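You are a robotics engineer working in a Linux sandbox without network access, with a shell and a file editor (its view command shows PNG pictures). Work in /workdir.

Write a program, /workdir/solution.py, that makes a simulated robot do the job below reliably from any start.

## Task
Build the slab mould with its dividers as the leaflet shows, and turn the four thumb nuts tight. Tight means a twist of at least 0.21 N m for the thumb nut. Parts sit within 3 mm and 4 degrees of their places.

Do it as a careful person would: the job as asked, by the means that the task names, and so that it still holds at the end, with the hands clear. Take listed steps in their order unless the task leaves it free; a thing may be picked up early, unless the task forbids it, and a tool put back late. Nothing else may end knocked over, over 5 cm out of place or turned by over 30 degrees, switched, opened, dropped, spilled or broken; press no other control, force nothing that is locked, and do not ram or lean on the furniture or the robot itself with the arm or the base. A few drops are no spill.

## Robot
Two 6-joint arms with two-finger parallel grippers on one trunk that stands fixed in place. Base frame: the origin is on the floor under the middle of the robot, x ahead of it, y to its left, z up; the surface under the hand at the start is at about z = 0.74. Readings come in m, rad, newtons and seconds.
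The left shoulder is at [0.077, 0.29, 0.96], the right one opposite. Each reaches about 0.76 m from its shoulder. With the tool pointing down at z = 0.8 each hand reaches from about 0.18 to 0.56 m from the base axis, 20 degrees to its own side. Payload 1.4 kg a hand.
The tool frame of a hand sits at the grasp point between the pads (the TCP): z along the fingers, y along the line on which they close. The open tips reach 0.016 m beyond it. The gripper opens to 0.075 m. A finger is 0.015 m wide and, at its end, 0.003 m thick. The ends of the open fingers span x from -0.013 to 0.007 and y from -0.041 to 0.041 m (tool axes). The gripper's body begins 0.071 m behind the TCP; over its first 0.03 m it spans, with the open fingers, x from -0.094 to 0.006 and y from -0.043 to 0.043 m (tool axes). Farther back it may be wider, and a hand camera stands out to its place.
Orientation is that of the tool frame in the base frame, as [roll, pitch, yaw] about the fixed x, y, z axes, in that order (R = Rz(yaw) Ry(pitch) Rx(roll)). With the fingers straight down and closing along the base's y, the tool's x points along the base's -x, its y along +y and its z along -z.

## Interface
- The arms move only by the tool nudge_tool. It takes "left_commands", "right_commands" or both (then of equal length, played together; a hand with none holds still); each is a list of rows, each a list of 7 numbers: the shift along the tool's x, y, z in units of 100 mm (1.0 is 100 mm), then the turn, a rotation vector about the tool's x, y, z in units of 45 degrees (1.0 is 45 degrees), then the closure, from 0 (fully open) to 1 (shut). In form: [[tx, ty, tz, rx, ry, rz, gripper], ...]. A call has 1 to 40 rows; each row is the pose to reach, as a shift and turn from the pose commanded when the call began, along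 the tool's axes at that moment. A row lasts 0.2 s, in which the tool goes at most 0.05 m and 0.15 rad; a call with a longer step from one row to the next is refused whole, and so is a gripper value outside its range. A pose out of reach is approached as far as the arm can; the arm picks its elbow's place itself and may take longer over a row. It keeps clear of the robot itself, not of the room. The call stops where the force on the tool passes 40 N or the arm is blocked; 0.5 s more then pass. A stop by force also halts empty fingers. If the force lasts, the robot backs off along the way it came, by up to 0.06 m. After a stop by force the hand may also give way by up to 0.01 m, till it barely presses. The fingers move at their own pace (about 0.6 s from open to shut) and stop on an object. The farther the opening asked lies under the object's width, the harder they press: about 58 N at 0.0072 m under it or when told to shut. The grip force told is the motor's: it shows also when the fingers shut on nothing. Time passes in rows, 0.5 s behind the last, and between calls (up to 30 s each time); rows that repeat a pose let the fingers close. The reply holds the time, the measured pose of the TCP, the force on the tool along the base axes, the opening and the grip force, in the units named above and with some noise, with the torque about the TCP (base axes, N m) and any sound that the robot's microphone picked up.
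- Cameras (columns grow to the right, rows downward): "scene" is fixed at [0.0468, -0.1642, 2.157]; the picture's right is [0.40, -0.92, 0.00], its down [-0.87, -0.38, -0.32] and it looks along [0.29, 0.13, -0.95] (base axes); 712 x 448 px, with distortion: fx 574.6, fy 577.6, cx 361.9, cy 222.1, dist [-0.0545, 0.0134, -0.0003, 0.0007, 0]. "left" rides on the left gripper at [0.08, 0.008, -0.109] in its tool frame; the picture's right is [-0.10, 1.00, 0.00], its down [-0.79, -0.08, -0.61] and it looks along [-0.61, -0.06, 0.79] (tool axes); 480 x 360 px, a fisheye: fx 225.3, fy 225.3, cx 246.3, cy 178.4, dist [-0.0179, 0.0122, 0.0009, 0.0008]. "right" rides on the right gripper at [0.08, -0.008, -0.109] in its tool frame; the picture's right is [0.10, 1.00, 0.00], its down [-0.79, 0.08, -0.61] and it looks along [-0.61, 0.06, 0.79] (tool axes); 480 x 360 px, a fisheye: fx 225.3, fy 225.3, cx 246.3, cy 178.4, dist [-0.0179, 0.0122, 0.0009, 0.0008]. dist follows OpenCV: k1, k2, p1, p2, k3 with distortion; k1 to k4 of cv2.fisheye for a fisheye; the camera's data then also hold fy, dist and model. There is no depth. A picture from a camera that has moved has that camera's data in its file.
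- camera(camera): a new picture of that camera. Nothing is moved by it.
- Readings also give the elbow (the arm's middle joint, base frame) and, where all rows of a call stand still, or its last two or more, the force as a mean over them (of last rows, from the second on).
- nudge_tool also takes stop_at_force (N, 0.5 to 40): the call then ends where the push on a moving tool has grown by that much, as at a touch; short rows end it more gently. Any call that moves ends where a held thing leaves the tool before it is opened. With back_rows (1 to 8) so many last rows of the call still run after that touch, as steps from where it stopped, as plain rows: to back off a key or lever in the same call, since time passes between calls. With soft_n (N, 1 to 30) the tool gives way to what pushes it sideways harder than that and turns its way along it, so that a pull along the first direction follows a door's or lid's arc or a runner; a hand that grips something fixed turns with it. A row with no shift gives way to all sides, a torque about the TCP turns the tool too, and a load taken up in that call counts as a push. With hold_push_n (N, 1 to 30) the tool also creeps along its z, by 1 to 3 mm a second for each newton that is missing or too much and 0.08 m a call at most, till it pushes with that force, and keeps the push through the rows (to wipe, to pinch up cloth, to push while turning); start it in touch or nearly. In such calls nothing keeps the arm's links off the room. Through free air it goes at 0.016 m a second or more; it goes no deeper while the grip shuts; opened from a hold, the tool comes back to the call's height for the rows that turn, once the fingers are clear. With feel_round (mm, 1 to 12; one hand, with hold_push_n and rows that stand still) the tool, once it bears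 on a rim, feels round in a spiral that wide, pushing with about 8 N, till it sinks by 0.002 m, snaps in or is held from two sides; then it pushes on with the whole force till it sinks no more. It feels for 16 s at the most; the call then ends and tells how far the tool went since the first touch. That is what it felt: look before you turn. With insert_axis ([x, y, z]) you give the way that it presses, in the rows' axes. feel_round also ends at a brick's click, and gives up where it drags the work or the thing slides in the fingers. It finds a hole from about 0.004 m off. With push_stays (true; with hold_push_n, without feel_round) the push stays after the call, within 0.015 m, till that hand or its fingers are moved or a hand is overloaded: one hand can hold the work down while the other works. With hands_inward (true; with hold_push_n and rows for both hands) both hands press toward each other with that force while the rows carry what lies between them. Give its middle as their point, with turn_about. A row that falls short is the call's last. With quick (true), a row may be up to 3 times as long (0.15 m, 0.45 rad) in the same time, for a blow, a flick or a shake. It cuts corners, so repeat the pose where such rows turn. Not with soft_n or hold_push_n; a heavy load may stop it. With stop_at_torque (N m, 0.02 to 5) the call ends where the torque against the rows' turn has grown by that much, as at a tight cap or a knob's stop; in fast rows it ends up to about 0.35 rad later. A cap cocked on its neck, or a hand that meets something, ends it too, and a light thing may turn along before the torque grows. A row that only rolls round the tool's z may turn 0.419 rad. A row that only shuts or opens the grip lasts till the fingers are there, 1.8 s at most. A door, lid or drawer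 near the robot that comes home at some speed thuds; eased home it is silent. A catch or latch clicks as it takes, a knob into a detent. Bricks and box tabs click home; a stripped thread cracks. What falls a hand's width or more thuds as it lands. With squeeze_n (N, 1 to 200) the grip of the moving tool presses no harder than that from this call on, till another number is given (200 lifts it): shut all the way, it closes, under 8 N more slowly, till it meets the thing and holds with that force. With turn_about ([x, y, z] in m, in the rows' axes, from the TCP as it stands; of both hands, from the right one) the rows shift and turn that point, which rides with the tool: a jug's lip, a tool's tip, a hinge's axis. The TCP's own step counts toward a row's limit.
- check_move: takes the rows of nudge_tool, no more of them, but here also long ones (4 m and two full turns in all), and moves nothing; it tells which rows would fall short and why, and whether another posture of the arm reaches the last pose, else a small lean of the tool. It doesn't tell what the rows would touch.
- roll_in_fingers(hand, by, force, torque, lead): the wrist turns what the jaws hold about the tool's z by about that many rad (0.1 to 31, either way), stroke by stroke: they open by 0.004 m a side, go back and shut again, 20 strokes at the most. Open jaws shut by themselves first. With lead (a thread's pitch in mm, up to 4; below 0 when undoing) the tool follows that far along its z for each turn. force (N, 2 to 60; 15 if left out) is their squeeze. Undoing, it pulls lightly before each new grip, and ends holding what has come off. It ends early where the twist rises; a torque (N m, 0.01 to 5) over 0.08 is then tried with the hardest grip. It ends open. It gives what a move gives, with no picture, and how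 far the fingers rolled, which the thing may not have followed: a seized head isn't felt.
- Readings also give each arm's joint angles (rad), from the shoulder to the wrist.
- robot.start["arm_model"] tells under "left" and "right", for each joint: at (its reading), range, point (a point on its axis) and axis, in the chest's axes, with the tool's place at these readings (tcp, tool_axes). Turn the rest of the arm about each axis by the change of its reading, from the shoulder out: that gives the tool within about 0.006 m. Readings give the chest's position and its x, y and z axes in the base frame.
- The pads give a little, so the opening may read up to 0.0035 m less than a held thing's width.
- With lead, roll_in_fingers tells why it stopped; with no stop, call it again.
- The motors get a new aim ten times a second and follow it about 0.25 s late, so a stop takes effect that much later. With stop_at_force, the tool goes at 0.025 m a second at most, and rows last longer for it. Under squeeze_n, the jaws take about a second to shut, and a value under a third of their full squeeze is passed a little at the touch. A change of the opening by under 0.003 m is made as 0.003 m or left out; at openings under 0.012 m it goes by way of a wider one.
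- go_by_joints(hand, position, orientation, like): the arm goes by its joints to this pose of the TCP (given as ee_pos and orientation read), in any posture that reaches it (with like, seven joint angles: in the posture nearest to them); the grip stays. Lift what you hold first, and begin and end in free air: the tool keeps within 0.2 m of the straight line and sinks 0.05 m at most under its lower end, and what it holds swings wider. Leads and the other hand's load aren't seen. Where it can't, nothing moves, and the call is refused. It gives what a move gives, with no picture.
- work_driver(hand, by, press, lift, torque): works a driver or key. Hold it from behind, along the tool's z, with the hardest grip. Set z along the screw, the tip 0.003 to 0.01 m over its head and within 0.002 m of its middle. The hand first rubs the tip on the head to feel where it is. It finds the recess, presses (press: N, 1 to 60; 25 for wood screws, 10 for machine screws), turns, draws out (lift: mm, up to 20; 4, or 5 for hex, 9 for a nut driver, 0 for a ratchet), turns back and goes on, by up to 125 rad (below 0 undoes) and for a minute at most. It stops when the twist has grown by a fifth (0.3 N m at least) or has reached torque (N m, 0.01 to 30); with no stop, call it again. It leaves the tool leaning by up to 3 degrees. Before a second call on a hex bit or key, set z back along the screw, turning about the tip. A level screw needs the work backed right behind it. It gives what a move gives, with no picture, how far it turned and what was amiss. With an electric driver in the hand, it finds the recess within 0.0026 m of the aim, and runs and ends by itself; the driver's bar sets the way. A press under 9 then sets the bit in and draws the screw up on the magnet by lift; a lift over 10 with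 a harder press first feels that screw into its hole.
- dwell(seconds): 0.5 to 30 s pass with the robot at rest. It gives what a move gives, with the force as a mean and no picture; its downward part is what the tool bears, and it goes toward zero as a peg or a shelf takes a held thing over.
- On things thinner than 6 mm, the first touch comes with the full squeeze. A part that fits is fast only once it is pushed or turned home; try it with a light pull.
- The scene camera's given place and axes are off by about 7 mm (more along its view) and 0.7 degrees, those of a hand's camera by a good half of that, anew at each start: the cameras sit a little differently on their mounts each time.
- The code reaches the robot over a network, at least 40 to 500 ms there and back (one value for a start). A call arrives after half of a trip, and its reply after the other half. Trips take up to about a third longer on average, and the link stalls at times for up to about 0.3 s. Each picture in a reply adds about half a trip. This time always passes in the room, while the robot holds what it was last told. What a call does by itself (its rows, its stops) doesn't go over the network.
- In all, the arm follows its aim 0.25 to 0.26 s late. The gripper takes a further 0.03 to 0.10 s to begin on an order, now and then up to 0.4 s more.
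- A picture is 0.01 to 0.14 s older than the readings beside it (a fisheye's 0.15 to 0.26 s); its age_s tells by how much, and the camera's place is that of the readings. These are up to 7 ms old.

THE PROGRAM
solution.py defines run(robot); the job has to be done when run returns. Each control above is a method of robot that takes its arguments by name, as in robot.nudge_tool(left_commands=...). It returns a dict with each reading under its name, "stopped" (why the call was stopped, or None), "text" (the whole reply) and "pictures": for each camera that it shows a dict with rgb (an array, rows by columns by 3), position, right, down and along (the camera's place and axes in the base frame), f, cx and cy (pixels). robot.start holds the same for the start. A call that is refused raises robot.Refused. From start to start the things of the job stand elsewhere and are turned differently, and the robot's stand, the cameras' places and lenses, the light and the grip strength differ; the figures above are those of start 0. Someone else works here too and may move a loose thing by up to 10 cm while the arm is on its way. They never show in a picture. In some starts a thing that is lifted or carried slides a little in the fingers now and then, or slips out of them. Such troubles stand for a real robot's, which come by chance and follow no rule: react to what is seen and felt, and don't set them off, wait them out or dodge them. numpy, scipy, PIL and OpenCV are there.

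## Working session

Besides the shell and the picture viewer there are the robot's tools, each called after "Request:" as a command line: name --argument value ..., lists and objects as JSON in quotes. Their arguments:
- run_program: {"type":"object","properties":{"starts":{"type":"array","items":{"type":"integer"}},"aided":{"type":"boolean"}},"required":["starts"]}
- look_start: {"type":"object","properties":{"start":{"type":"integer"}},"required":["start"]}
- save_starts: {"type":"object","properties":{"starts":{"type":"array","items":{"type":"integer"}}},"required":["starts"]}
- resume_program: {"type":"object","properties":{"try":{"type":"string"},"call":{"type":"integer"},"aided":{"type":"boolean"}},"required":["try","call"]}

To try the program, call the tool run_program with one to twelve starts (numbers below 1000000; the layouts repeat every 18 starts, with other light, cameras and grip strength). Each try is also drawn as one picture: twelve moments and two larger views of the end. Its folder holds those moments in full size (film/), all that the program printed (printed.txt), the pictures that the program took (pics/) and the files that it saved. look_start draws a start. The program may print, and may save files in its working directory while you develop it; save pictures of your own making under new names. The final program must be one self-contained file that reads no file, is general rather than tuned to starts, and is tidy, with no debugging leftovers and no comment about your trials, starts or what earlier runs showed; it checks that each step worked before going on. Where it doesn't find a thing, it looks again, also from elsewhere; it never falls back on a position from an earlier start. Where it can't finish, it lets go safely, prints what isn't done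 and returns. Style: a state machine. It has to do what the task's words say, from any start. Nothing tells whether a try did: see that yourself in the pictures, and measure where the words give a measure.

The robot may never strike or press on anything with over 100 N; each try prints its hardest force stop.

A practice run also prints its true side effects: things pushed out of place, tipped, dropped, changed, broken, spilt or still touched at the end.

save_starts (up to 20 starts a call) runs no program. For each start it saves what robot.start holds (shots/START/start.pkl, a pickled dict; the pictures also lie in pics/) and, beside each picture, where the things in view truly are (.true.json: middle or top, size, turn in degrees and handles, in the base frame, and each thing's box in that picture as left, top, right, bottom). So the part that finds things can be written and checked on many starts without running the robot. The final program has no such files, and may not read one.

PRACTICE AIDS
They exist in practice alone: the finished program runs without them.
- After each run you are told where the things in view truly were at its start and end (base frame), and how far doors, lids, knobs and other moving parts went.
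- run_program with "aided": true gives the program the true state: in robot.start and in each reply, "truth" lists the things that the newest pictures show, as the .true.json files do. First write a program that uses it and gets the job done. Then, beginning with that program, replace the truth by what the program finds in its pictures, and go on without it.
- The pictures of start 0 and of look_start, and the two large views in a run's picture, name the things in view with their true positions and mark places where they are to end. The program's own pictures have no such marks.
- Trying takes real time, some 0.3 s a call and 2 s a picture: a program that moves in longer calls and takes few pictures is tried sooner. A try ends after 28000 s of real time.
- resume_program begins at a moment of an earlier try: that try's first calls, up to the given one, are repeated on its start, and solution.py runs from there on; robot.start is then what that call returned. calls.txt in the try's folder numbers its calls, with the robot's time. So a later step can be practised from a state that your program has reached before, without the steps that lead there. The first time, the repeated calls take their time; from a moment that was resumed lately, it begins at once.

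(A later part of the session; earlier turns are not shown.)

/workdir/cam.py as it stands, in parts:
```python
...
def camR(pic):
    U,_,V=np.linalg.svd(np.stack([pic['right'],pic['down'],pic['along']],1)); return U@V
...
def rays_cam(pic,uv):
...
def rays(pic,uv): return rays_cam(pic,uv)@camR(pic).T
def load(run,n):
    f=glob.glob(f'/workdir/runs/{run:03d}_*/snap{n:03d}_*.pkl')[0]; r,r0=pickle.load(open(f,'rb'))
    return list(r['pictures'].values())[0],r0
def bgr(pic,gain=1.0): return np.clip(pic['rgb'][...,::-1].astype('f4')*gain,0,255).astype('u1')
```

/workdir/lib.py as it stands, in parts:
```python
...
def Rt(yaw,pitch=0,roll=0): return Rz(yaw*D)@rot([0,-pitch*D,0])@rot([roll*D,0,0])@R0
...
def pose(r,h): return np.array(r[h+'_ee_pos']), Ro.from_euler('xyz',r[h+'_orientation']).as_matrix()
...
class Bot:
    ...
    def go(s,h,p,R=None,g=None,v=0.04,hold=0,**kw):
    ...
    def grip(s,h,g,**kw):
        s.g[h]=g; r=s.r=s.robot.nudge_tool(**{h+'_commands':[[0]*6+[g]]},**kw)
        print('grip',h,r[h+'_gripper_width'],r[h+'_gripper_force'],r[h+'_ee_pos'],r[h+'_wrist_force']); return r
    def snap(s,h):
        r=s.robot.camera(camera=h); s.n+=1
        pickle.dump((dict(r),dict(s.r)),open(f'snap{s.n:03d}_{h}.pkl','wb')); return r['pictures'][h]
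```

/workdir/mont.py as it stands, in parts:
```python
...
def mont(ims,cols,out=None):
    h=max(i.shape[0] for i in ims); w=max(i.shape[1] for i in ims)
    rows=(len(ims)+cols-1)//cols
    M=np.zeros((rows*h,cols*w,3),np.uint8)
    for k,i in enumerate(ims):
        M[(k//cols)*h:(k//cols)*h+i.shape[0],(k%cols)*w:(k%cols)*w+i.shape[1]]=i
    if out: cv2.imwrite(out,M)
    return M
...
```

Request:
run_program --starts '[3,13]' --aided true

```text
start 3: the program ran to its end; ended at 216 s after 145 calls; force stops 0; side effects: none; picture: runs/005_start3/film.png
truly, at the start (base frame, m): slab mould base middle [0.5, -0.104, 0.784], turned -91.0 degrees; grooved end wall middle [0.597, 0.134, 0.762], turned -99.0 degrees; side wall middle [0.44, -0.417, 0.768], turned -65.0 degrees; long divider middle [0.521, -0.378, 0.768], turned -65.0 degrees; clamp bar middle [0.63, -0.125, 0.746], turned -94.0 degrees; grooved end wall middle [0.658, 0.155, 0.762], turned 83.0 degrees; side wall middle [0.48, -0.398, 0.768], turned -65.0 degrees; long divider middle [0.562, -0.359, 0.768], turned -65.0 degrees; clamp bar middle [0.678, -0.1, 0.746], turned -90.0 degrees; short divider middle [0.376, 0.2, 0.768], turned 3.0 degrees; short divider middle [0.378, 0.16, 0.768], turned 3.0 degrees; short divider middle [0.38, 0.12, 0.768], turned 3.0 degrees; short divider middle [0.382, 0.08, 0.768], turned 3.0 degrees; thumb nut middle [0.538, 0.197, 0.748], turned -79.0 degrees; thumb nut middle [0.324, -0.212, 0.748], turned 115.0 degrees; thumb nut middle [0.324, -0.071, 0.748], turned 100.0 degrees
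truly, at the end (base frame, m): slab mould base middle [0.5, -0.104, 0.784], turned -91.0 degrees; grooved end wall middle [0.597, 0.134, 0.762], turned -99.0 degrees; side wall middle [0.44, -0.417, 0.768], turned -65.0 degrees; long divider middle [0.521, -0.378, 0.768], turned -65.0 degrees; clamp bar middle [0.63, -0.125, 0.746], turned -94.0 degrees; grooved end wall middle [0.658, 0.155, 0.762], turned 83.0 degrees; side wall middle [0.48, -0.398, 0.768], turned -65.0 degrees; long divider middle [0.562, -0.359, 0.768], turned -65.0 degrees; clamp bar middle [0.678, -0.1, 0.746], turned -90.0 degrees; short divider middle [0.376, 0.2, 0.768], turned 3.0 degrees; short divider middle [0.378, 0.16, 0.768], turned 3.0 degrees; short divider middle [0.38, 0.12, 0.768], turned 3.0 degrees; short divider middle [0.382, 0.08, 0.768], turned 3.0 degrees; thumb nut middle [0.538, 0.197, 0.748], turned -79.0 degrees; thumb nut middle [0.324, -0.212, 0.748], turned 115.0 degrees; thumb nut middle [0.324, -0.071, 0.748], turned 100.0 degrees
06] None 155.0 F [-0.1, 0.1, 0.4] w 0.038 0.1
go right [ 0.359 -0.157  0.947] err [ 1.3 -0.6 -1.1] [ 0.73 -0.28 -0.47] None 157.3 F [-0.9, 0.4, -1.0] w 0.0 42.1
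go right [ 0.495 -0.145  0.883] err [-0.3  1.  -0.2] [-0.82 -0.16  0.58] None 159.6 F [-1.3, -0.8, -0.1] w 0.0751 0.1
go right [ 0.436 -0.178  0.903] err [-0.9 -0.7 -1.1] [ 0.29  0.48 -0.72] None 163.4 F [0.8, 0.1, -0.3] w 0.038 0.1
go right [ 0.454 -0.188  0.964] err [ 0.3 -0.2  1.7] [ 0.29 -0.34  0.27] None 167.3 F [0.8, 0.8, 0.0] w 0.0 41.9
go right [ 0.397 -0.142  0.907] err [-0.5 -0.7 -0.4] [-0.48  0.14  0.26] None 170.9 F [1.3, 1.4, 0.8] w 0.0751 0.0
go right [ 0.365 -0.245  0.885] err [-1.2  0.3 -0.7] [ 0.03 -0.06 -0.46] None 174.9 F [0.1, 1.1, -0.3] w 0.038 0.1
go right [ 0.504 -0.107  0.895] err [0.7 0.6 2.2] [ 0.27 -0.41  0.49] None 180.2 F [-1.9, -0.5, -0.4] w 0.0 42.5
go right [ 0.308 -0.209  0.873] err [-2.5  1.6 -0. ] [ 0.19  0.44 -0.32] None 185.2 F [0.3, 1.1, -0.1] w 0.0745 0.1
go right [ 0.408 -0.037  0.903] err [ 0.1 -1.6 -1.2] [-0.39 -0.03  0.33] None 189.5 F [1.3, 1.4, -0.4] w 0.0376 0.1
go right [ 0.352 -0.239  0.909] err [ 1.   1.  -1.5] [ 0.06  0.4  -0.45] None 192.1 F [1.8, 0.4, 0.3] w 0.0 42.1
go right [ 0.304 -0.177  0.936] err [-2.2  1.   1.4] [ 0.49 -0.29  0.23] None 194.8 F [0.8, 0.3, 0.5] w 0.0751 0.1
go right [ 0.511 -0.212  0.895] err [ 1.5 -1.   1.2] [-0.18 -0.19 -0.46] None 198.2 F [-3.3, -0.8, -0.7] w 0.038 0.0
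go right [ 0.43  -0.078  0.885] err [-0.8 -2.7 -3. ] [-0.55  0.37  0.82] None 200.4 F [0.9, 1.8, -0.6] w 0.0 42.5
go right [ 0.25 -0.45  0.97] err [-3.3  3.  -2. ] [ 0.09 -0.4  -0.55] None 203.8 F [0.8, 0.6, -0.6] w 0.0749 0.1
go right [ 0.48  -0.104  0.87 ] err [-0.3  0.8  3.3] [0.34 0.19 0.36] None 206.7 F [-1.0, -0.3, -0.3] w 0.0 41.8
go right [ 0.48  -0.104  0.78 ] err [-1.3  0.8  0.1] [ 0.24 -0.1   0.2 ] None 208.2 F [-0.8, 1.0, 0.4] w 0.0 42.5
go right [ 0.48  -0.104  0.735] err [-0.7  0.5 36.8] [ 0.19 -0.1   0.11] stopped in row 1 (right hand): the force on the tool changed by as much as was asked; the commanded pose now lies on the row's line, as far along as the tool got 210.2 F [-0.9, 0.3, 0.9] w 0.0 42.2
go right [ 0.479 -0.104  0.762] err [-0.3 -0.9  7.6] [-0.19  0.08  0.  ] None 211.6 F [-5.2, -2.5, 16.8] w 0.0 41.7
go right [ 0.439 -0.104  0.769] err [22.2  4.4  1. ] [ 0.63 -5.03 -0.93] None 213.8 F [4.1, 0.6, 5.0] w 0.0 41.8
go right [ 0.461 -0.1    0.89 ] err [-11.4  -5.2 -12.9] [-0.69  5.    0.33] None 215.5 F [-1.1, -0.4, -1.4] w 0.0 42.2

start 13: the program ran to its end; ended at 206 s after 161 calls; force stops 0; side effects: none; picture: runs/005_start13/film.png
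truly, at the start (base frame, m): slab mould base middle [0.453, -0.007, 0.784], turned -88.0 degrees; grooved end wall middle [0.498, 0.25, 0.762], turned -90.0 degrees; side wall middle [0.351, -0.303, 0.768], turned -87.0 degrees; long divider middle [0.44, -0.297, 0.768], turned -87.0 degrees; clamp bar middle [0.582, -0.006, 0.746], turned -87.0 degrees; grooved end wall middle [0.576, 0.245, 0.762], turned -81.0 degrees; side wall middle [0.395, -0.3, 0.768], turned -87.0 degrees; long divider middle [0.485, -0.295, 0.768], turned -87.0 degrees; clamp bar middle [0.628, 0.0, 0.746], turned -90.0 degrees; short divider middle [0.348, 0.284, 0.768], turned -5.0 degrees; short divider middle [0.345, 0.244, 0.768], turned -5.0 degrees; short divider middle [0.341, 0.204, 0.768], turned -5.0 degrees; short divider middle [0.338, 0.164, 0.768], turned -5.0 degrees; thumb nut middle [0.452, 0.318, 0.748], turned -92.0 degrees; thumb nut middle [0.273, -0.008, 0.748], turned -25.0 degrees; thumb nut middle [0.296, -0.224, 0.748], turned -173.0 degrees
truly, at the end (base frame, m): slab mould base middle [0.453, -0.007, 0.784], turned -88.0 degrees; grooved end wall middle [0.498, 0.25, 0.762], turned -90.0 degrees; side wall middle [0.351, -0.303, 0.768], turned -87.0 degrees; long divider middle [0.44, -0.297, 0.768], turned -87.0 degrees; clamp bar middle [0.582, -0.006, 0.746], turned -87.0 degrees; grooved end wall middle [0.576, 0.245, 0.762], turned -81.0 degrees; side wall middle [0.395, -0.3, 0.768], turned -87.0 degrees; long divider middle [0.485, -0.295, 0.768], turned -87.0 degrees; clamp bar middle [0.628, 0.0, 0.746], turned -90.0 degrees; short divider middle [0.348, 0.284, 0.768], turned -5.0 degrees; short divider middle [0.345, 0.244, 0.768], turned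 -5.0 degrees; short divider middle [0.341, 0.204, 0.768], turned -5.0 degrees; short divider middle [0.338, 0.164, 0.768], turned -5.0 degrees; thumb nut middle [0.452, 0.318, 0.748], turned -92.0 degrees; thumb nut middle [0.273, -0.008, 0.748], turned -25.0 degrees; thumb nut middle [0.296, -0.224, 0.748], turned -173.0 degrees
2. ] [-0.98  0.05  0.42] None 157.1 F [1.0, 0.5, -0.1] w 0.038 0.0
go right [ 0.407 -0.022  0.923] err [-1.4 -0.4  0.1] [0.57 0.44 0.08] None 161.7 F [1.1, 0.9, 0.3] w 0.0 39.1
go right [0.445 0.061 0.881] err [0.8 0.3 3.4] [-0.13 -0.58  0.08] None 163.2 F [0.9, 0.2, 0.5] w 0.0749 0.0
go right [0.469 0.039 0.894] err [ 1.2  1.4 -0.2] [ 0.64  0.04 -0.63] None 164.6 F [-2.3, -1.5, 0.0] w 0.038 0.0
go right [ 0.484 -0.082  0.895] err [-1.4 -2.5 -2.2] [-0.84  0.27  0.46] None 166.6 F [1.0, 0.5, 0.2] w 0.0 39.1
go right [ 0.454 -0.188  0.964] err [-1.3  1.2 -0.5] [ 0.34  0.29 -0.56] None 171.7 F [1.5, 1.3, 0.3] w 0.0749 0.3
go right [ 0.397 -0.142  0.907] err [ 1.7 -2.5 -0.6] [-0.38 -0.15  0.66] None 174.7 F [1.2, 1.9, -0.7] w 0.038 0.0
go right [ 0.365 -0.245  0.885] err [-1.4  1.5  0.8] [ 0.13 -0.3  -0.53] None 178.2 F [1.6, 0.8, 0.6] w 0.0 39.3
go right [ 0.308 -0.209  0.873] err [2.4 0.8 0.9] [ 0.1  -0.25  0.57] None 179.6 F [-0.3, -1.0, -1.6] w 0.0749 0.0
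go right [0.328 0.034 0.904] err [0.8 0.3 0.2] [ 0.33  0.42 -0.14] None 181.8 F [-0.9, -1.0, -0.2] w 0.038 0.1
go right [ 0.408 -0.037  0.903] err [-1.3 -1.7 -2.1] [-0.56  0.02  0.04] None 185.7 F [1.0, 0.1, -0.3] w 0.0 39.3
go right [ 0.304 -0.177  0.936] err [-0.8  0.4  0.4] [ 0.32  0.14 -0.82] None 188.1 F [0.1, 0.3, 1.3] w 0.0749 0.1
go right [ 0.43  -0.078  0.885] err [-0.3  3.6  1.2] [ 0.49 -0.58  0.19] None 190.9 F [-0.8, -0.5, -0.5] w 0.038 0.0
go right [ 0.334 -0.147  0.875] err [ 0.8 -3.1  1.4] [-0.84  0.31  0.48] None 193.4 F [1.0, 0.7, -0.1] w 0.0 39.1
go right [ 0.25 -0.45  0.97] err [-0.7  1.7 -2.5] [ 0.38 -0.4  -0.38] None 195.8 F [-1.4, 0.4, -0.6] w 0.0749 0.0
go right [ 0.433 -0.007  0.87 ] err [-1.5  0.9  0.9] [0.19 0.19 0.41] None 198.9 F [-1.7, -1.1, -1.1] w 0.0 34.0
go right [ 0.433 -0.007  0.78 ] err [-1.9 -0.4  0.5] [-0.08 -0.04  0.05] None 200.1 F [-0.4, 0.0, 1.0] w 0.0 34.7
go right [ 0.433 -0.007  0.735] err [-1.8 -0.5 39.3] [-0.19  0.08  0.12] stopped in row 1 (right hand): the force on the tool changed by as much as was asked; the commanded pose now lies on the row's line, as far along as the tool got 201.6 F [-0.3, -0.3, 3.0] w 0.0 34.0
go right [ 0.431 -0.008  0.764] err [-0.3 -0.6  7.8] [-0.29  0.08  0.07] None 202.4 F [-3.5, -1.8, 19.2] w 0.0 34.3
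go right [ 0.391 -0.008  0.772] err [26.3  5.   0.8] [ 1.02 -6.13 -1.6 ] None 204.0 F [4.1, 0.6, 5.9] w 0.0 34.1
go right [ 0.417 -0.003  0.893] err [-13.   -3.9 -12.5] [-0.84  5.97  0.98] None 205.5 F [-1.3, 0.2, 0.0] w 0.0 34.4
```

```bash
cd /workdir; cat > t1.py <<'E'
from cam import *; from mont import mont
def white(rgb):
    im=cv2.GaussianBlur(rgb.astype('f4'),(0,0),1.5)[::3,::3].reshape(-1,3)+1
    l=im.mean(1); c=np.stack([np.log(im[:,0]/im[:,1]),np.log(im[:,2]/im[:,1])],1)
    ok=(np.abs(c).max(1)<0.45)&(l>15); ok&=l>np.percentile(l[ok],70)
    return np.median(im[ok],0)
H=np.zeros((400,400)); C=np.zeros((400,400,3))
for s in range(18):
    st=pickle.load(open(f'shots/{s}/start.pkl','rb')); out=[]
    for c in ('left','right','scene'):
        rgb=st['pictures'][c]['rgb']; w=white(rgb); out.append(w.round())
        im=(cv2.GaussianBlur(rgb.astype('f4'),(0,0),1.0)+1)/w; x=im.reshape(-1,3); x=x[x.max(1)>0.15]
        t=x.sum(1); a=(x[:,0]-x[:,1])/t; b=(x[:,0]+x[:,1]-2*x[:,2])/t
        i=np.clip(200-b*180,0,399).astype(int); j=np.clip(150+a*300,0,399).astype(int)
        np.add.at(H,(i,j),1); np.add.at(C,(i,j),x)
    if s%3==0: print(s,out)
C=C/np.maximum(H,1)[...,None]
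A=np.clip(np.log1p(H)/7,0,1)
im=np.hstack([(A[...,None]*np.ones(3)*255),np.clip(C[...,::-1]*255,0,255)]).astype('u1')
im=cv2.resize(im,None,fx=1.5,fy=1.5)
for a in np.arange(-0.4,0.81,0.2): cv2.putText(im,f'{a:.1f}',(int((150+a*300)*1.5),590),0,0.4,(0,255,0)); 
for b in np.arange(-1,1.1,0.2): cv2.putText(im,f'{b:.1f}',(0,int((200-b*180)*1.5)),0,0.4,(0,255,0))
cv2.imwrite('v/a.png',im)
E
python3 t1.py; ls runs/005_start3/*.pkl | wc -l; python3 - <<'E'
from cam import *; from mont import mont
ims=[cv2.resize(cv2.rotate(bgr(load(5,n)[0],1.5),cv2.ROTATE_180)[100:],None,fx=2,fy=2,interpolation=cv2.INTER_CUBIC) for n in (26,28,29,32,34,36)]
mont(ims,2,'v/b.png')
print(glob.glob('/workdir/runs/005_*'))
E
```

```text
0 [array([145., 144., 141.], dtype=float32), array([134., 127., 118.], dtype=float32), array([151., 151., 146.], dtype=float32)]
3 [array([153., 145., 136.], dtype=float32), array([169., 160., 152.], dtype=float32), array([143., 140., 136.], dtype=float32)]
6 [array([149., 147., 137.], dtype=float32), array([135., 126., 114.], dtype=float32), array([123., 125., 119.], dtype=float32)]
9 [array([130., 118., 106.], dtype=float32), array([157., 152., 141.], dtype=float32), array([129., 123., 114.], dtype=float32)]
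12 [array([159., 158., 148.], dtype=float32), array([129., 125., 119.], dtype=float32), array([137., 137., 131.], dtype=float32)]
15 [array([129., 118., 107.], dtype=float32), array([146., 138., 128.], dtype=float32), array([144., 136., 126.], dtype=float32)]
62
['/workdir/runs/005_start13', '/workdir/runs/005_start3']
```

View /workdir/v/a.png

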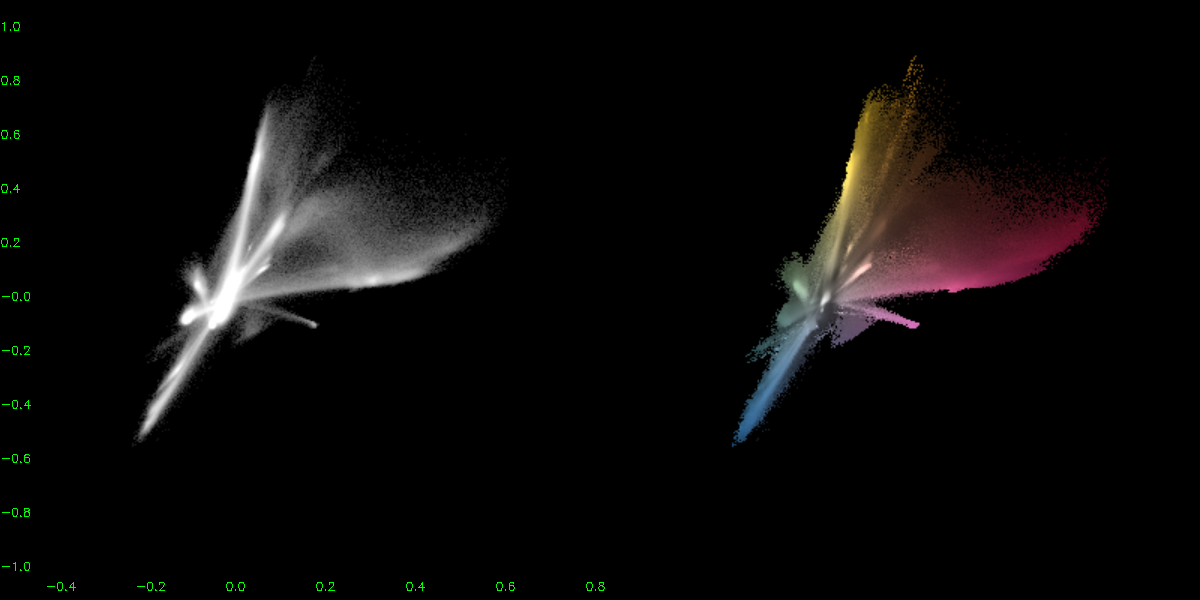

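View /workdir/v/b.png

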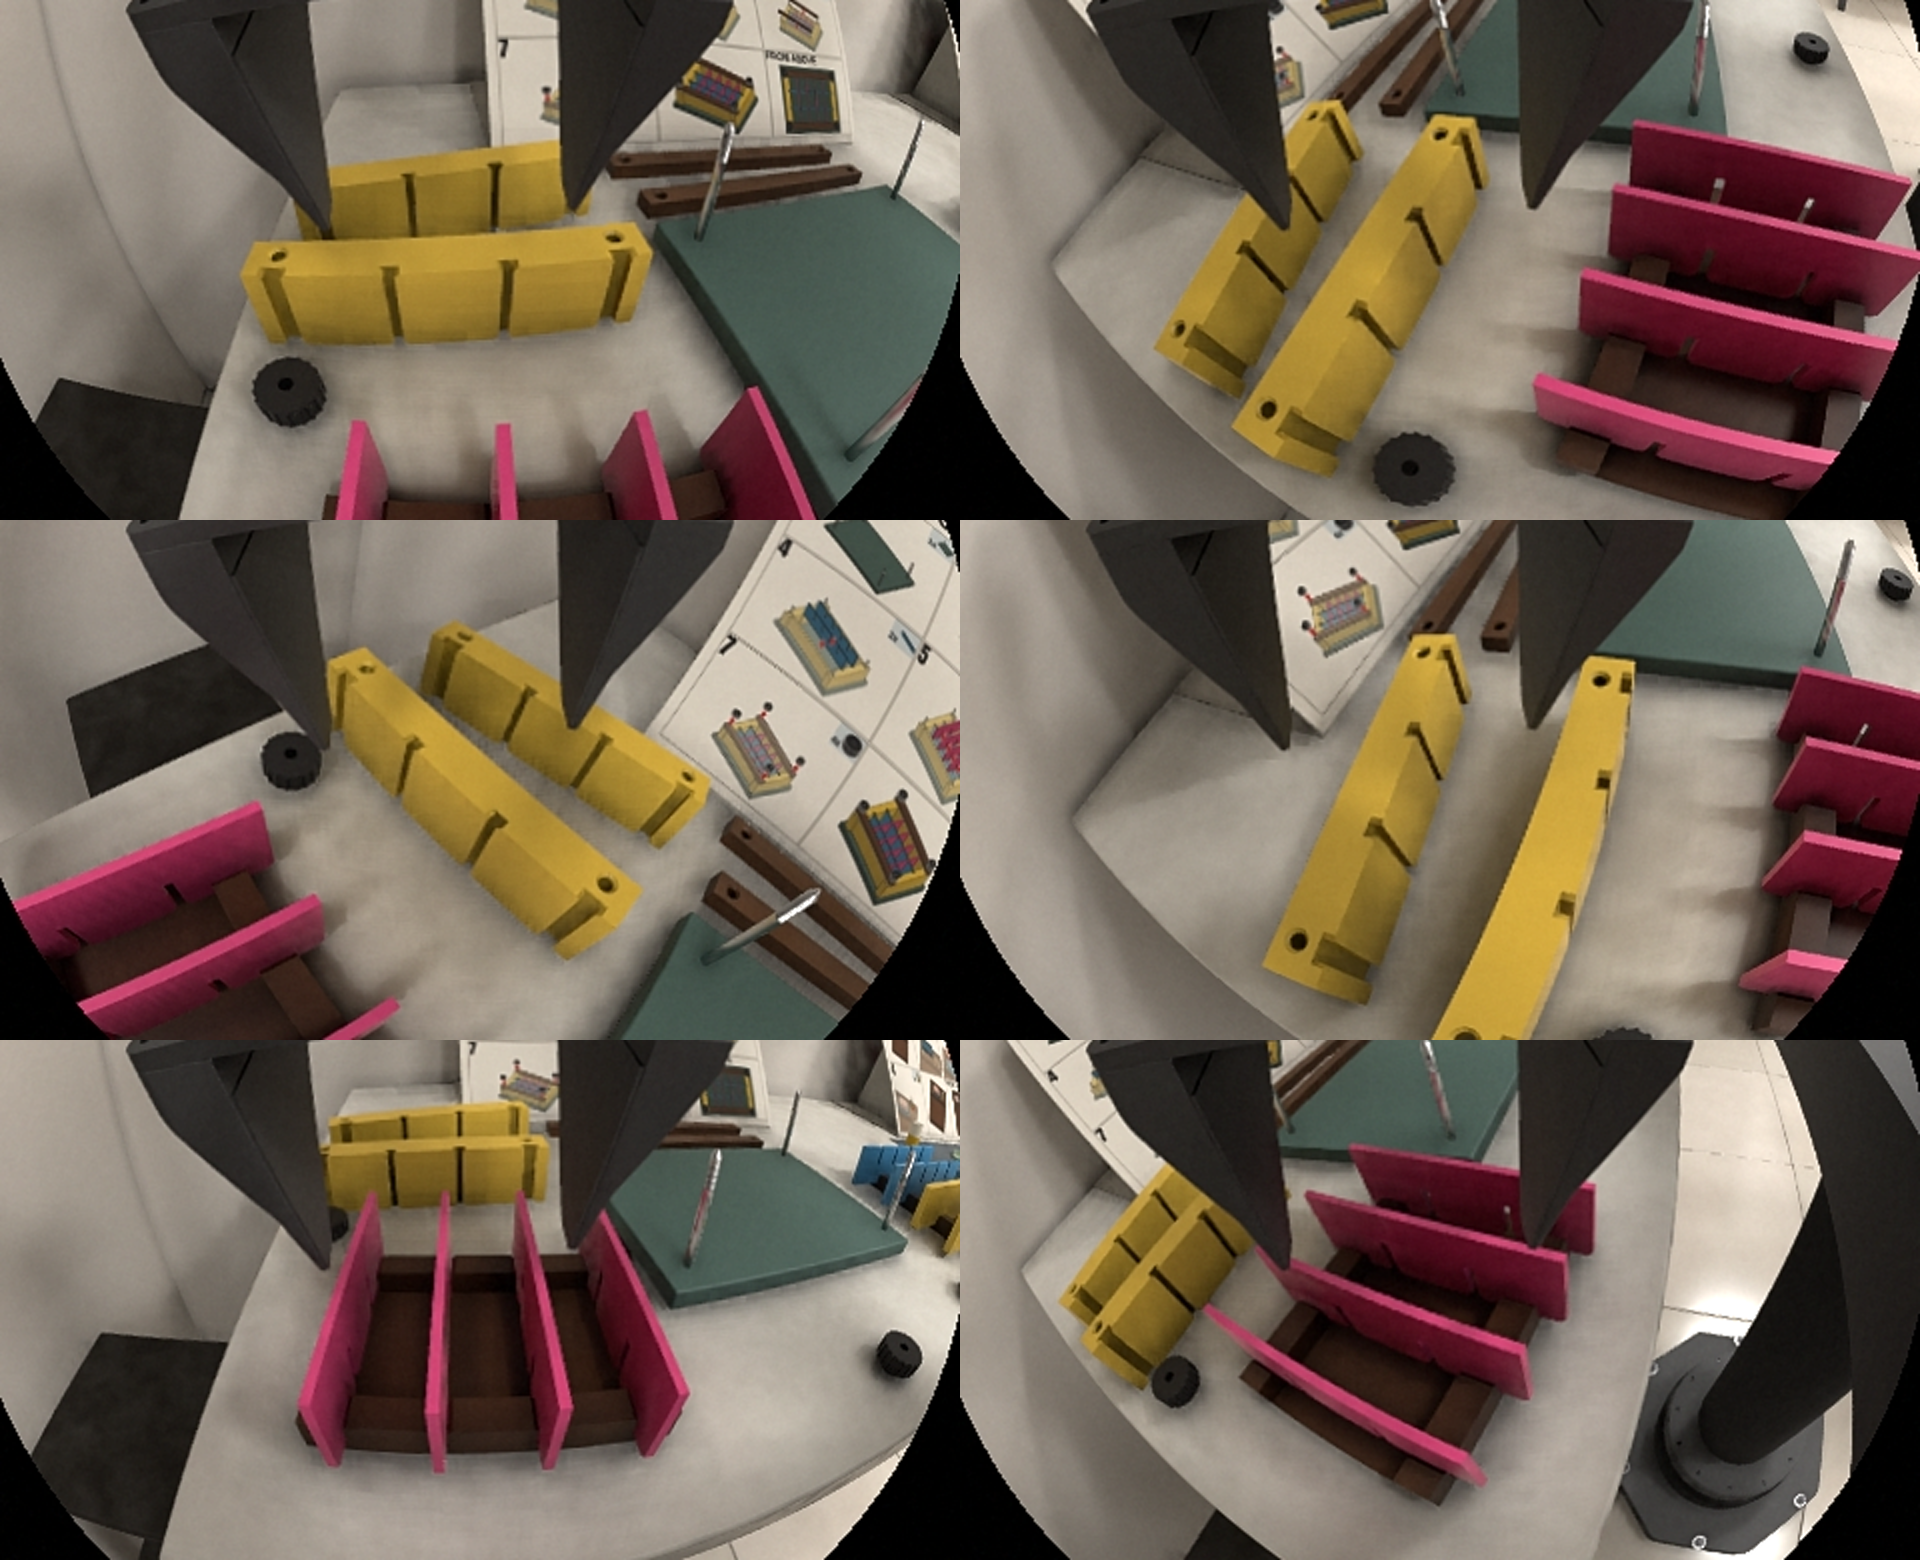

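```bash
cd /workdir; cat > solution.py <<'E'
import sys; sys.path.insert(0,'/workdir')
from lib import *
def run(robot):
    b=Bot(robot)
    b.go('left',[0.25,0.45,0.97],Rt(0))
    h='right'; R=Rt(0,0)
    b.go(h,[0.385,-0.155,0.87],R,g=1); b.go(h,[0.385,-0.155,0.79],R); b.snap(h)
    b.go(h,[0.385,-0.08,0.79],R,stop_at_force=22); b.snap(h)
    b.go(h,[0.385,-0.155,0.79],R); b.go(h,[0.385,-0.155,0.87],R); b.snap(h)
    R=Rt(0,35)
    b.go(h,[0.30,-0.30,0.87],R); b.go(h,[0.31,-0.30,0.785],R); b.snap(h)
    b.go(h,[0.37,-0.30,0.785],R,stop_at_force=15); b.snap(h)
    b.go(h,[0.31,-0.30,0.785],R); b.go(h,[0.30,-0.30,0.87],R); b.snap(h)
E
```

```text
(no output)
```

Request:
run_program --starts '[13]' --aided true

```text
start 13: the program ran to its end; ended at 16 s after 17 calls; force stops 0; side effects: none; picture: runs/006_start13/film.png
truly, at the start (base frame, m): slab mould base middle [0.453, -0.007, 0.784], turned -88.0 degrees; grooved end wall middle [0.498, 0.25, 0.762], turned -90.0 degrees; side wall middle [0.351, -0.303, 0.768], turned -87.0 degrees; long divider middle [0.44, -0.297, 0.768], turned -87.0 degrees; clamp bar middle [0.582, -0.006, 0.746], turned -87.0 degrees; grooved end wall middle [0.576, 0.245, 0.762], turned -81.0 degrees; side wall middle [0.395, -0.3, 0.768], turned -87.0 degrees; long divider middle [0.485, -0.295, 0.768], turned -87.0 degrees; clamp bar middle [0.628, 0.0, 0.746], turned -90.0 degrees; short divider middle [0.348, 0.284, 0.768], turned -5.0 degrees; short divider middle [0.345, 0.244, 0.768], turned -5.0 degrees; short divider middle [0.341, 0.204, 0.768], turned -5.0 degrees; short divider middle [0.338, 0.164, 0.768], turned -5.0 degrees; thumb nut middle [0.452, 0.318, 0.748], turned -92.0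 degrees; thumb nut middle [0.273, -0.008, 0.748], turned -25.0 degrees; thumb nut middle [0.296, -0.224, 0.748], turned -173.0 degrees
truly, at the end (base frame, m): slab mould base middle [0.434, -0.038, 0.784], turned -79.0 degrees; grooved end wall middle [0.498, 0.25, 0.762], turned -90.0 degrees; side wall middle [0.351, -0.303, 0.768], turned -87.0 degrees; long divider middle [0.44, -0.297, 0.768], turned -87.0 degrees; clamp bar middle [0.582, -0.006, 0.746], turned -87.0 degrees; grooved end wall middle [0.576, 0.245, 0.762], turned -81.0 degrees; side wall middle [0.395, -0.3, 0.768], turned -87.0 degrees; long divider middle [0.485, -0.295, 0.768], turned -87.0 degrees; clamp bar middle [0.628, 0.0, 0.746], turned -90.0 degrees; short divider middle [0.348, 0.284, 0.768], turned -5.0 degrees; short divider middle [0.345, 0.244, 0.768], turned -5.0 degrees; short divider middle [0.341, 0.204, 0.768], turned -5.0 degrees; short divider middle [0.338, 0.164, 0.768], turned -5.0 degrees; thumb nut middle [0.452, 0.318, 0.748], turned -92.0 degrees; thumb nut middle [0.273, -0.008, 0.748], turned -25.0 degrees; thumb nut middle [0.296, -0.224, 0.748], turned -173.0 degrees
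go left [0.25 0.45 0.97] err [-0.5  0.4  0.2] [ 0.21 -0.11  0.38] None 2.5 F [-1.2, -1.1, -1.0] w 0.0749 0.1
go right [ 0.385 -0.155  0.87 ] err [-2.4  0.5  1.2] [-0.02  0.23 -0.26] None 3.8 F [-1.7, -0.2, 0.5] w 0.0 39.1
go right [ 0.385 -0.155  0.79 ] err [1.9 0.6 0.2] [ 0.09  0.11 -0.09] None 5.0 F [-0.7, 0.4, 0.5] w 0.0 39.1
go right [ 0.385 -0.08   0.79 ] err [ 0.9 -2.6 -0.6] [-0.43 -0.63  0.38] None 8.6 F [-0.4, -1.4, 0.5] w 0.0 39.6
go right [ 0.385 -0.155  0.79 ] err [ 3.8 15.5 -1. ] [ 3.41 -0.55 -1.22] None 9.7 F [2.0, 6.0, 4.8] w 0.0 39.0
go right [ 0.385 -0.155  0.87 ] err [-3.7 -7.8 -1.2] [-2.73  0.9   0.92] None 10.8 F [0.3, 0.8, -0.5] w 0.0 38.7
go right [ 0.3  -0.3   0.87] err [ 0.  -2.4  1.2] [-0.41  0.39  0.21] None 12.6 F [0.3, -0.5, 1.0] w 0.0 39.2
go right [ 0.31  -0.3    0.785] err [-2.8 -2.6 37.6] [-0.21 -0.3   0.28] None 13.5 F [-0.2, 0.0, 1.0] w 0.0 39.8
go right [ 0.37  -0.3    0.785] err [-62.6  -2.9  34.6] [-0.22 -0.01  0.17] None 14.4 F [-1.0, -0.6, 0.1] w 0.0 39.4
go right [ 0.31  -0.3    0.785] err [-2.6 -2.9 34.7] [-0.22 -0.01  0.17] None 15.2 F [0.2, 0.4, 0.2] w 0.0 39.4
go right [ 0.3  -0.3   0.87] err [2.  1.4 0.7] [ 0.07 -0.12  0.14] None 16.1 F [1.0, -0.1, -1.9] w 0.0 39.4
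```

```bash
cd /workdir; cat > solution.py <<'E'
import sys; sys.path.insert(0,'/workdir')
from lib import *
def run(robot):
    b=Bot(robot)
    h='right'; R=Rt(25,35); n=np.array([np.cos(25*D),np.sin(25*D),0]); c=np.array([0.44,-0.417,0.785])
    b.go(h,c-0.04*n+[0,0,0.1],R,g=1); b.go(h,c-0.04*n,R); b.snap(h)
    b.go(h,c+0.02*n,R,stop_at_force=18); b.snap(h)
    b.go(h,c-0.04*n,R); b.go(h,c-0.04*n+[0,0,0.1],R); b.snap(h)
    R=Rt(0,10); p=np.array([0.4235,-0.2177,0.80])
    b.go(h,p+[0,0,0.08],R,g=0.4); b.go(h,p,R); b.snap(h); b.grip(h,1); b.snap(h)
    b.go(h,p-[0.08,0,0],R,v=0.006); b.snap(h); b.grip(h,0.4)
    b.go(h,pose(b.r,h)[0]+[0,0,0.08],R); b.snap(h)
    b.go(h,[0.31,-0.3,0.88],Rt(0,35)); r=b.go(h,[0.31,-0.3,0.80],Rt(0,35)); print(r['text'][:300], r['text'][-400:])
    print(robot.check_move(right_commands=[[0.2,0,0.25,0,0,0,0]])['text'])
E
```

```text
(no output)
```

Request:
run_program --starts '[3]' --aided true

```text
start 3: the program ran to its end; ended at 25 s after 21 calls; force stops 0; side effects: none; picture: runs/007_start3/film.png
truly, at the start (base frame, m): slab mould base middle [0.5, -0.104, 0.784], turned -91.0 degrees; grooved end wall middle [0.597, 0.134, 0.762], turned -99.0 degrees; side wall middle [0.44, -0.417, 0.768], turned -65.0 degrees; long divider middle [0.521, -0.378, 0.768], turned -65.0 degrees; clamp bar middle [0.63, -0.125, 0.746], turned -94.0 degrees; grooved end wall middle [0.658, 0.155, 0.762], turned 83.0 degrees; side wall middle [0.48, -0.398, 0.768], turned -65.0 degrees; long divider middle [0.562, -0.359, 0.768], turned -65.0 degrees; clamp bar middle [0.678, -0.1, 0.746], turned -90.0 degrees; short divider middle [0.376, 0.2, 0.768], turned 3.0 degrees; short divider middle [0.378,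 0.16, 0.768], turned 3.0 degrees; short divider middle [0.38, 0.12, 0.768], turned 3.0 degrees; short divider middle [0.382, 0.08, 0.768], turned 3.0 degrees; thumb nut middle [0.538, 0.197, 0.748], turned -79.0 degrees; thumb nut middle [0.324, -0.212, 0.748], turned 115.0 degrees; thumb nut middle [0.324, -0.071, 0.748], turned 100.0 degrees
truly, at the end (base frame, m): slab mould base middle [0.453, -0.12, 0.784], turned -101.0 degrees; grooved end wall middle [0.597, 0.134, 0.762], turned -99.0 degrees; side wall middle [0.462, -0.406, 0.768], turned -65.0 degrees; long divider middle [0.544, -0.368, 0.768], turned -65.0 degrees; clamp bar middle [0.63, -0.125, 0.746], turned -94.0 degrees; grooved end wall middle [0.658, 0.155, 0.762], turned 83.0 degrees; side wall middle [0.504, -0.387, 0.768], turned -65.0 degrees; long divider middle [0.587, -0.353, 0.768], turned -64.0 degrees; clamp bar middle [0.678, -0.1, 0.746], turned -90.0 degrees; short divider middle [0.376, 0.2, 0.768], turned 3.0 degrees; short divider middle [0.378, 0.16, 0.768], turned 3.0 degrees; short divider middle [0.38, 0.12, 0.768], turned 3.0 degrees; short divider middle [0.382, 0.08, 0.768], turned 3.0 degrees; thumb nut middle [0.538, 0.197, 0.748], turned -79.0 degrees; thumb nut middle [0.323, -0.212, 0.748], turned 115.0 degrees; thumb nut middle [0.324, -0.071, 0.748], turned 100.0 degrees
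go right [ 0.404 -0.434  0.885] err [-1.5 -0.9  0.4] [-0.16  0.17 -0.27] None 2.0 F [-1.5, 1.2, -0.6] w 0.0 42.5
go right [ 0.404 -0.434  0.785] err [1.6 1.  2. ] [ 0.01 -0.19  0.19] None 3.3 F [0.4, -0.3, 0.7] w 0.0 42.3
go right [ 0.458 -0.409  0.785] err [-7.3  0.  -2.7] [-0.17  1.11 -0.06] None 6.8 F [-3.5, -0.6, 0.4] w 0.0 42.3
go right [ 0.404 -0.434  0.785] err [ 6.6  0.9 -0.6] [ 0.44 -0.56 -0.1 ] None 8.3 F [1.3, -0.9, -1.2] w 0.0 42.6
go right [ 0.404 -0.434  0.885] err [-0.8  1.2 -2. ] [ 0.07 -0.55  0.18] None 9.8 F [-0.3, 0.6, -0.6] w 0.0 41.9
go right [ 0.424 -0.218  0.88 ] err [ 2.3 -2.5  1.3] [-0.2  -0.43  0.28] None 12.1 F [-1.7, -0.1, -0.5] w 0.0446 0.0
go right [ 0.424 -0.218  0.8  ] err [-2.6 -1.   0.7] [0.03 0.09 0.04] None 13.5 F [-0.3, -0.9, 0.1] w 0.0446 0.0
grip right 0.0052 55.1 [0.4213, -0.2168, 0.7994] [2.9, 0.7, 2.5]
go right [ 0.344 -0.218  0.8  ] err [10.2  2.  -0.4] [ 0.08 -1.92 -0.36] None 18.9 F [2.7, 1.5, -0.2] w 0.0054 54.9
grip right 0.0454 0.1 [0.3445, -0.2176, 0.8] [0.6, 0.0, -0.4]
go right [ 0.344 -0.218  0.88 ] err [-1.1 -0.3 -0.2] [-0.2   0.6  -0.13] None 21.7 F [-0.5, 0.1, 0.0] w 0.0454 0.0
go right [ 0.31 -0.3   0.88] err [-0.2 -0.6  2.1] [ 0.07 -0.01 -0.44] None 23.6 F [1.4, 1.3, 0.9] w 0.0454 0.0
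go right [ 0.31 -0.3   0.8 ] err [ 0.1  1.2 21. ] [ 0.4  -0.29  0.37] None 25.0 F [0.1, 0.4, 0.2] w 0.0454 0.1
t: 25.0
left_ee_pos: [0.2931, 0.4086, 0.982]
left_orientation: [3.133, -0.005, -3.136]
left_wrist_force: [0.2, -0.3, 0.3]
left_ft_torque: [-0.01, 0.0, 0.03]
left_gripper_width: 0.0751
left_gripper_force: 0.0
left_joint angles: [-0.368, 0.098, 0.0, 1.716, 1.33, 1.581, -0.363]
left_elbow: [0.1031, 0.3  [-0.002, -0.204, 0.0, 2.787, -0.058, 1.562, -0.002]
right_elbow: [0.0271, -0.3001, 1.219]
right hand out of reach, approached as far as the arm can: row 3 (row 3: the arm would meet the robot's body; short by 0.023 m and 0.0 rad)
right joints allow a turn about the tool's z of: [2.269, -2.094]
chest position: [0.0001, 0.0001, 0.9601]
chest axes: [[1.0, 0.0, 0.0], [0.0, 1.0, 0.0], [0.0, 0.0, 1.0]]
right hand would fall short: row 1 (row 1: the arm would meet the robot's body; short by 0.032 m and 0.0 rad; no clear posture reaches the last pose from here; it does with the tool turned by [-0.157, 0.192, -0.105] rad about the base axes)
```

```bash
cd /workdir; sed -i 's|def load(run,n):|def load(run,n,s="*"):|; s|runs/{run:03d}_\*/|runs/{run:03d}_start{s}/|' cam.py; python3 - <<'E'
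from cam import *; from mont import mont
from lib import pose
ims=[]
for n in (37,38,39):
    p,r=load(5,n,3); 
    if n==37: 
        t,R=pose(r,'right'); print(R.T@(p['position']-t), (R.T@camR(p)).round(4))
    im=(255*(bgr(p)/255.)**0.55).astype('u1')[130:360,70:430]
    im=cv2.resize(im,None,fx=3,fy=3,interpolation=cv2.INTER_CUBIC)
    for x in range(80,430,20): cv2.putText(im,str(x),(int((x-70+.5)*3)-10,12),0,0.35,(0,0,255)); cv2.line(im,(int((x-70+.5)*3),14),(int((x-70+.5)*3),22),(0,0,255))
    for y in range(140,360,20): cv2.putText(im,str(y),(10,int((y-130+.5)*3)+3),0,0.35,(0,0,255)); cv2.line(im,(0,int((y-130+.5)*3)),(8,int((y-130+.5)*3)),(0,0,255))
    ims.append(im); print(r['right_gripper_width'])
mont([ims[0],ims[2]],1,'v/a.png')
p,r=load(5,5,3);t,R=pose(r,'left'); print(R.T@(p['position']-t), (R.T@camR(p)).round(4))
E
```

```text
[ 0.08124879 -0.00801555 -0.10907078] [[ 0.0975 -0.7865 -0.6098]
 [ 0.9952  0.0785  0.058 ]
 [ 0.0023 -0.6125  0.7904]]
0.0751
0.038
0.0
[ 0.08061479  0.00822446 -0.10840606] [[-9.920e-02 -7.851e-01 -6.114e-01]
 [ 9.951e-01 -7.870e-02 -6.040e-02]
 [-7.000e-04 -6.143e-01  7.890e-01]]
```

View /workdir/v/a.png

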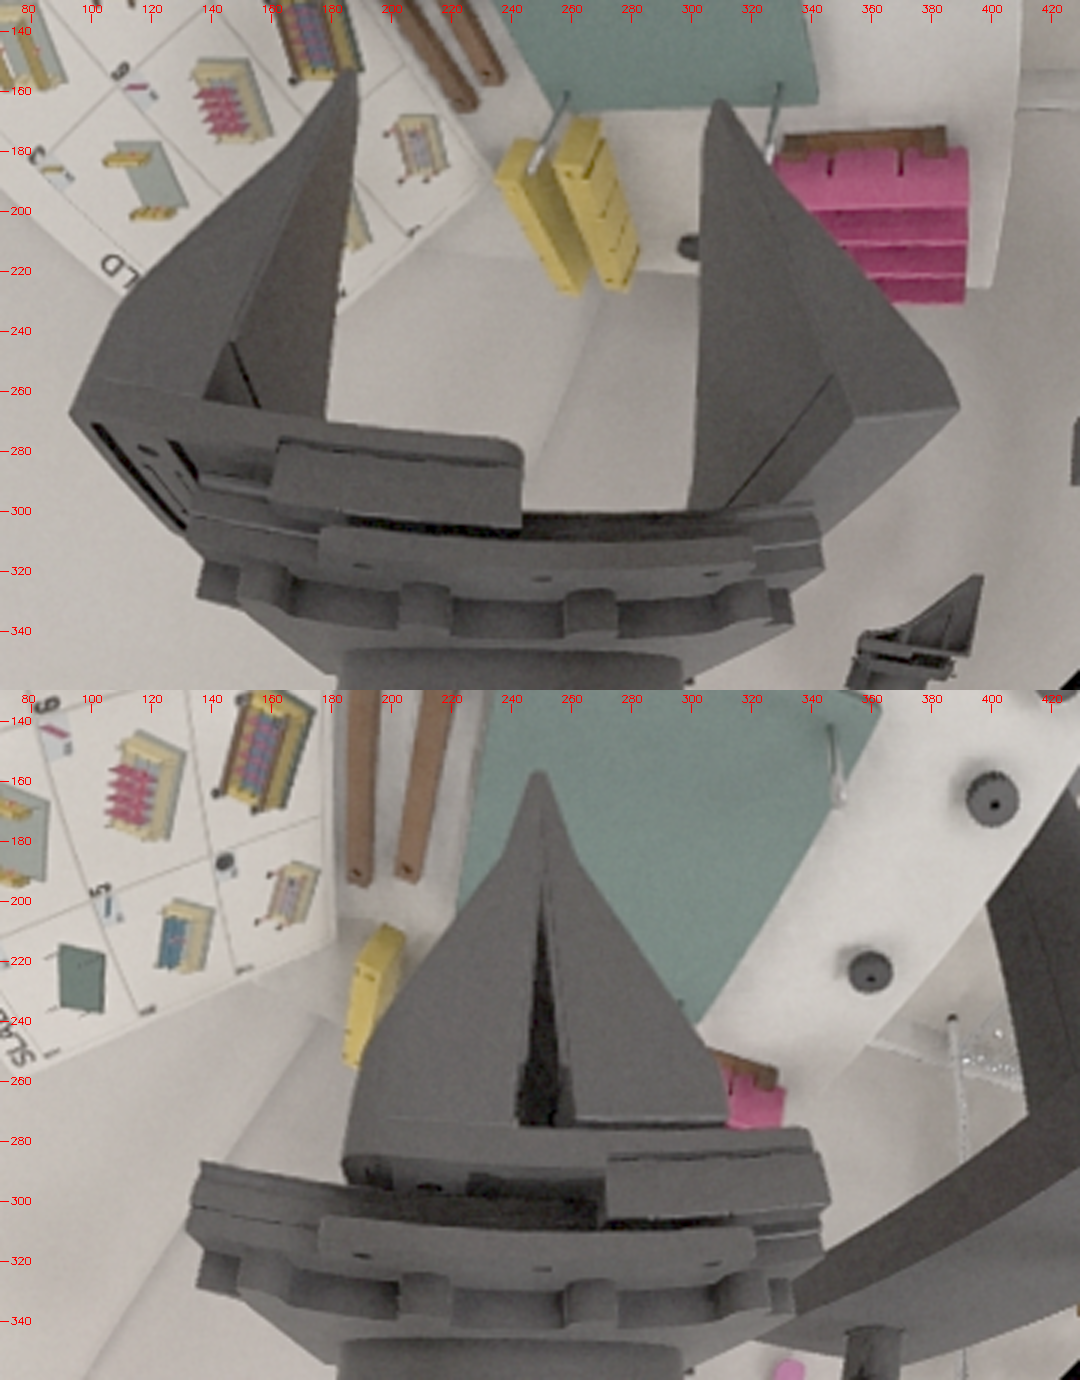

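```bash
cd /workdir; cat > tri.py <<'E'
from cam import *; from lib import pose
p,r=load(5,37,3); t,R=pose(r,'right'); o=R.T@(p['position']-t); Rc=R.T@camR(p)
def tri(a,b,s):
    da=Rc@rays_cam(p,a); db=Rc@rays_cam(p,b); oa=o-[0,s*0.03755,0]
    A=np.stack([da,-db],1); l=np.linalg.lstsq(A,o-oa,rcond=None)[0]
    return ((oa+da*l[0])*1e3).round(1),((o+db*l[1])*1e3).round(1)
for a,b,s in [((186,153),(247,157),-1),((166,178),(237,184),-1),((109,233),(192,249),-1),((93,267),(184,288),-1),((309,163),(251,157),1),((324,186),(262,187),1),((384,250),(307,253),1),((390,265),(313,272),1),((354,268),(261,272),1),((243,305),(334,303),-1),((162,296),(272,302),-1)]:
    print(s,tri(a,b,s))
for s,pts in ((-1,[(188,160),(188,175),(186,200),(182,240),(178,268)]),(1,[(306,170),(304,185),(303,215),(302,260),(300,298)])):
    for a in pts:
        d=Rc@rays_cam(p,a); l=(s*0.03755-o[1])/d[1]; print(s,((o+d*l)*1e3).round(1))
E
python3 tri.py; python3 - <<'E'
import sys; sys.path.insert(0,'/workdir')
import cv2
ims=[cv2.imread(f'/workdir/runs/006_start13/film/'+f) for f in sorted(__import__('os').listdir('/workdir/runs/006_start13/film'))]
print(sorted(__import__('os').listdir('/workdir/runs/006_start13/film')),[i.shape for i in ims if i is not None][:20])
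E
```

```text
-1 (array([ 8.2, -0.7,  6.3]), array([ 8.5, -0.7,  6.5]))
-1 (array([  8.5,  -5.9, -19.8]), array([  8.4,  -5.9, -19.9]))
-1 (array([  7.9, -22. , -59.4]), array([  7.2, -22.1, -60.5]))
-1 (array([  7.9, -22.4, -76.9]), array([  7.5, -22.4, -77.8]))
1 (array([7.3, 1.8, 8. ]), array([7.6, 1.8, 8.2]))
1 (array([  4.1,   8.1, -10.5]), array([  1.6,   8.4, -12.6]))
1 (array([ 12.5,  21.7, -63.4]), array([ 12.6,  21.7, -63.2]))
1 (array([ 10.4,  23.6, -70.3]), array([ 10.3,  23.6, -70.4]))
1 (array([ 10.8,   4. , -70. ]), array([ 10.5,   4. , -70.5]))
-1 (array([ -2.7,  36.4, -78.6]), array([ -2.9,  36.4, -79.1]))
-1 (array([  7.2,   7.9, -82. ]), array([  7.6,   7.9, -81. ]))
-1 [  2.3 -37.6   7.6]
-1 [ -7.7 -37.6   5. ]
-1 [-19.9 -37.6  -5.7]
-1 [-35.1 -37.6 -26.8]
-1 [-40.6 -37.6 -44.5]
1 [ 3.8 37.6  4.9]
1 [-4.9 37.6  0.5]
1 [-17.7  37.6 -14. ]
1 [-33.7  37.6 -37.6]
1 [-47.3  37.5 -57.9]
['00_0s.png', '01_0s.png', '02_5s.png', '03_5s.png', '04_5s.png', '05_11s.png', '06_11s.png', '07_16s.png', '08_16s.png', '09_16s.png', '10_16s.png', '11_16s.png'] [(400, 640, 3), (400, 640, 3), (400, 640, 3), (400, 640, 3), (400, 640, 3), (400, 640, 3), (400, 640, 3), (400, 640, 3), (400, 640, 3), (400, 640, 3), (400, 640, 3), (400, 640, 3)]
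```

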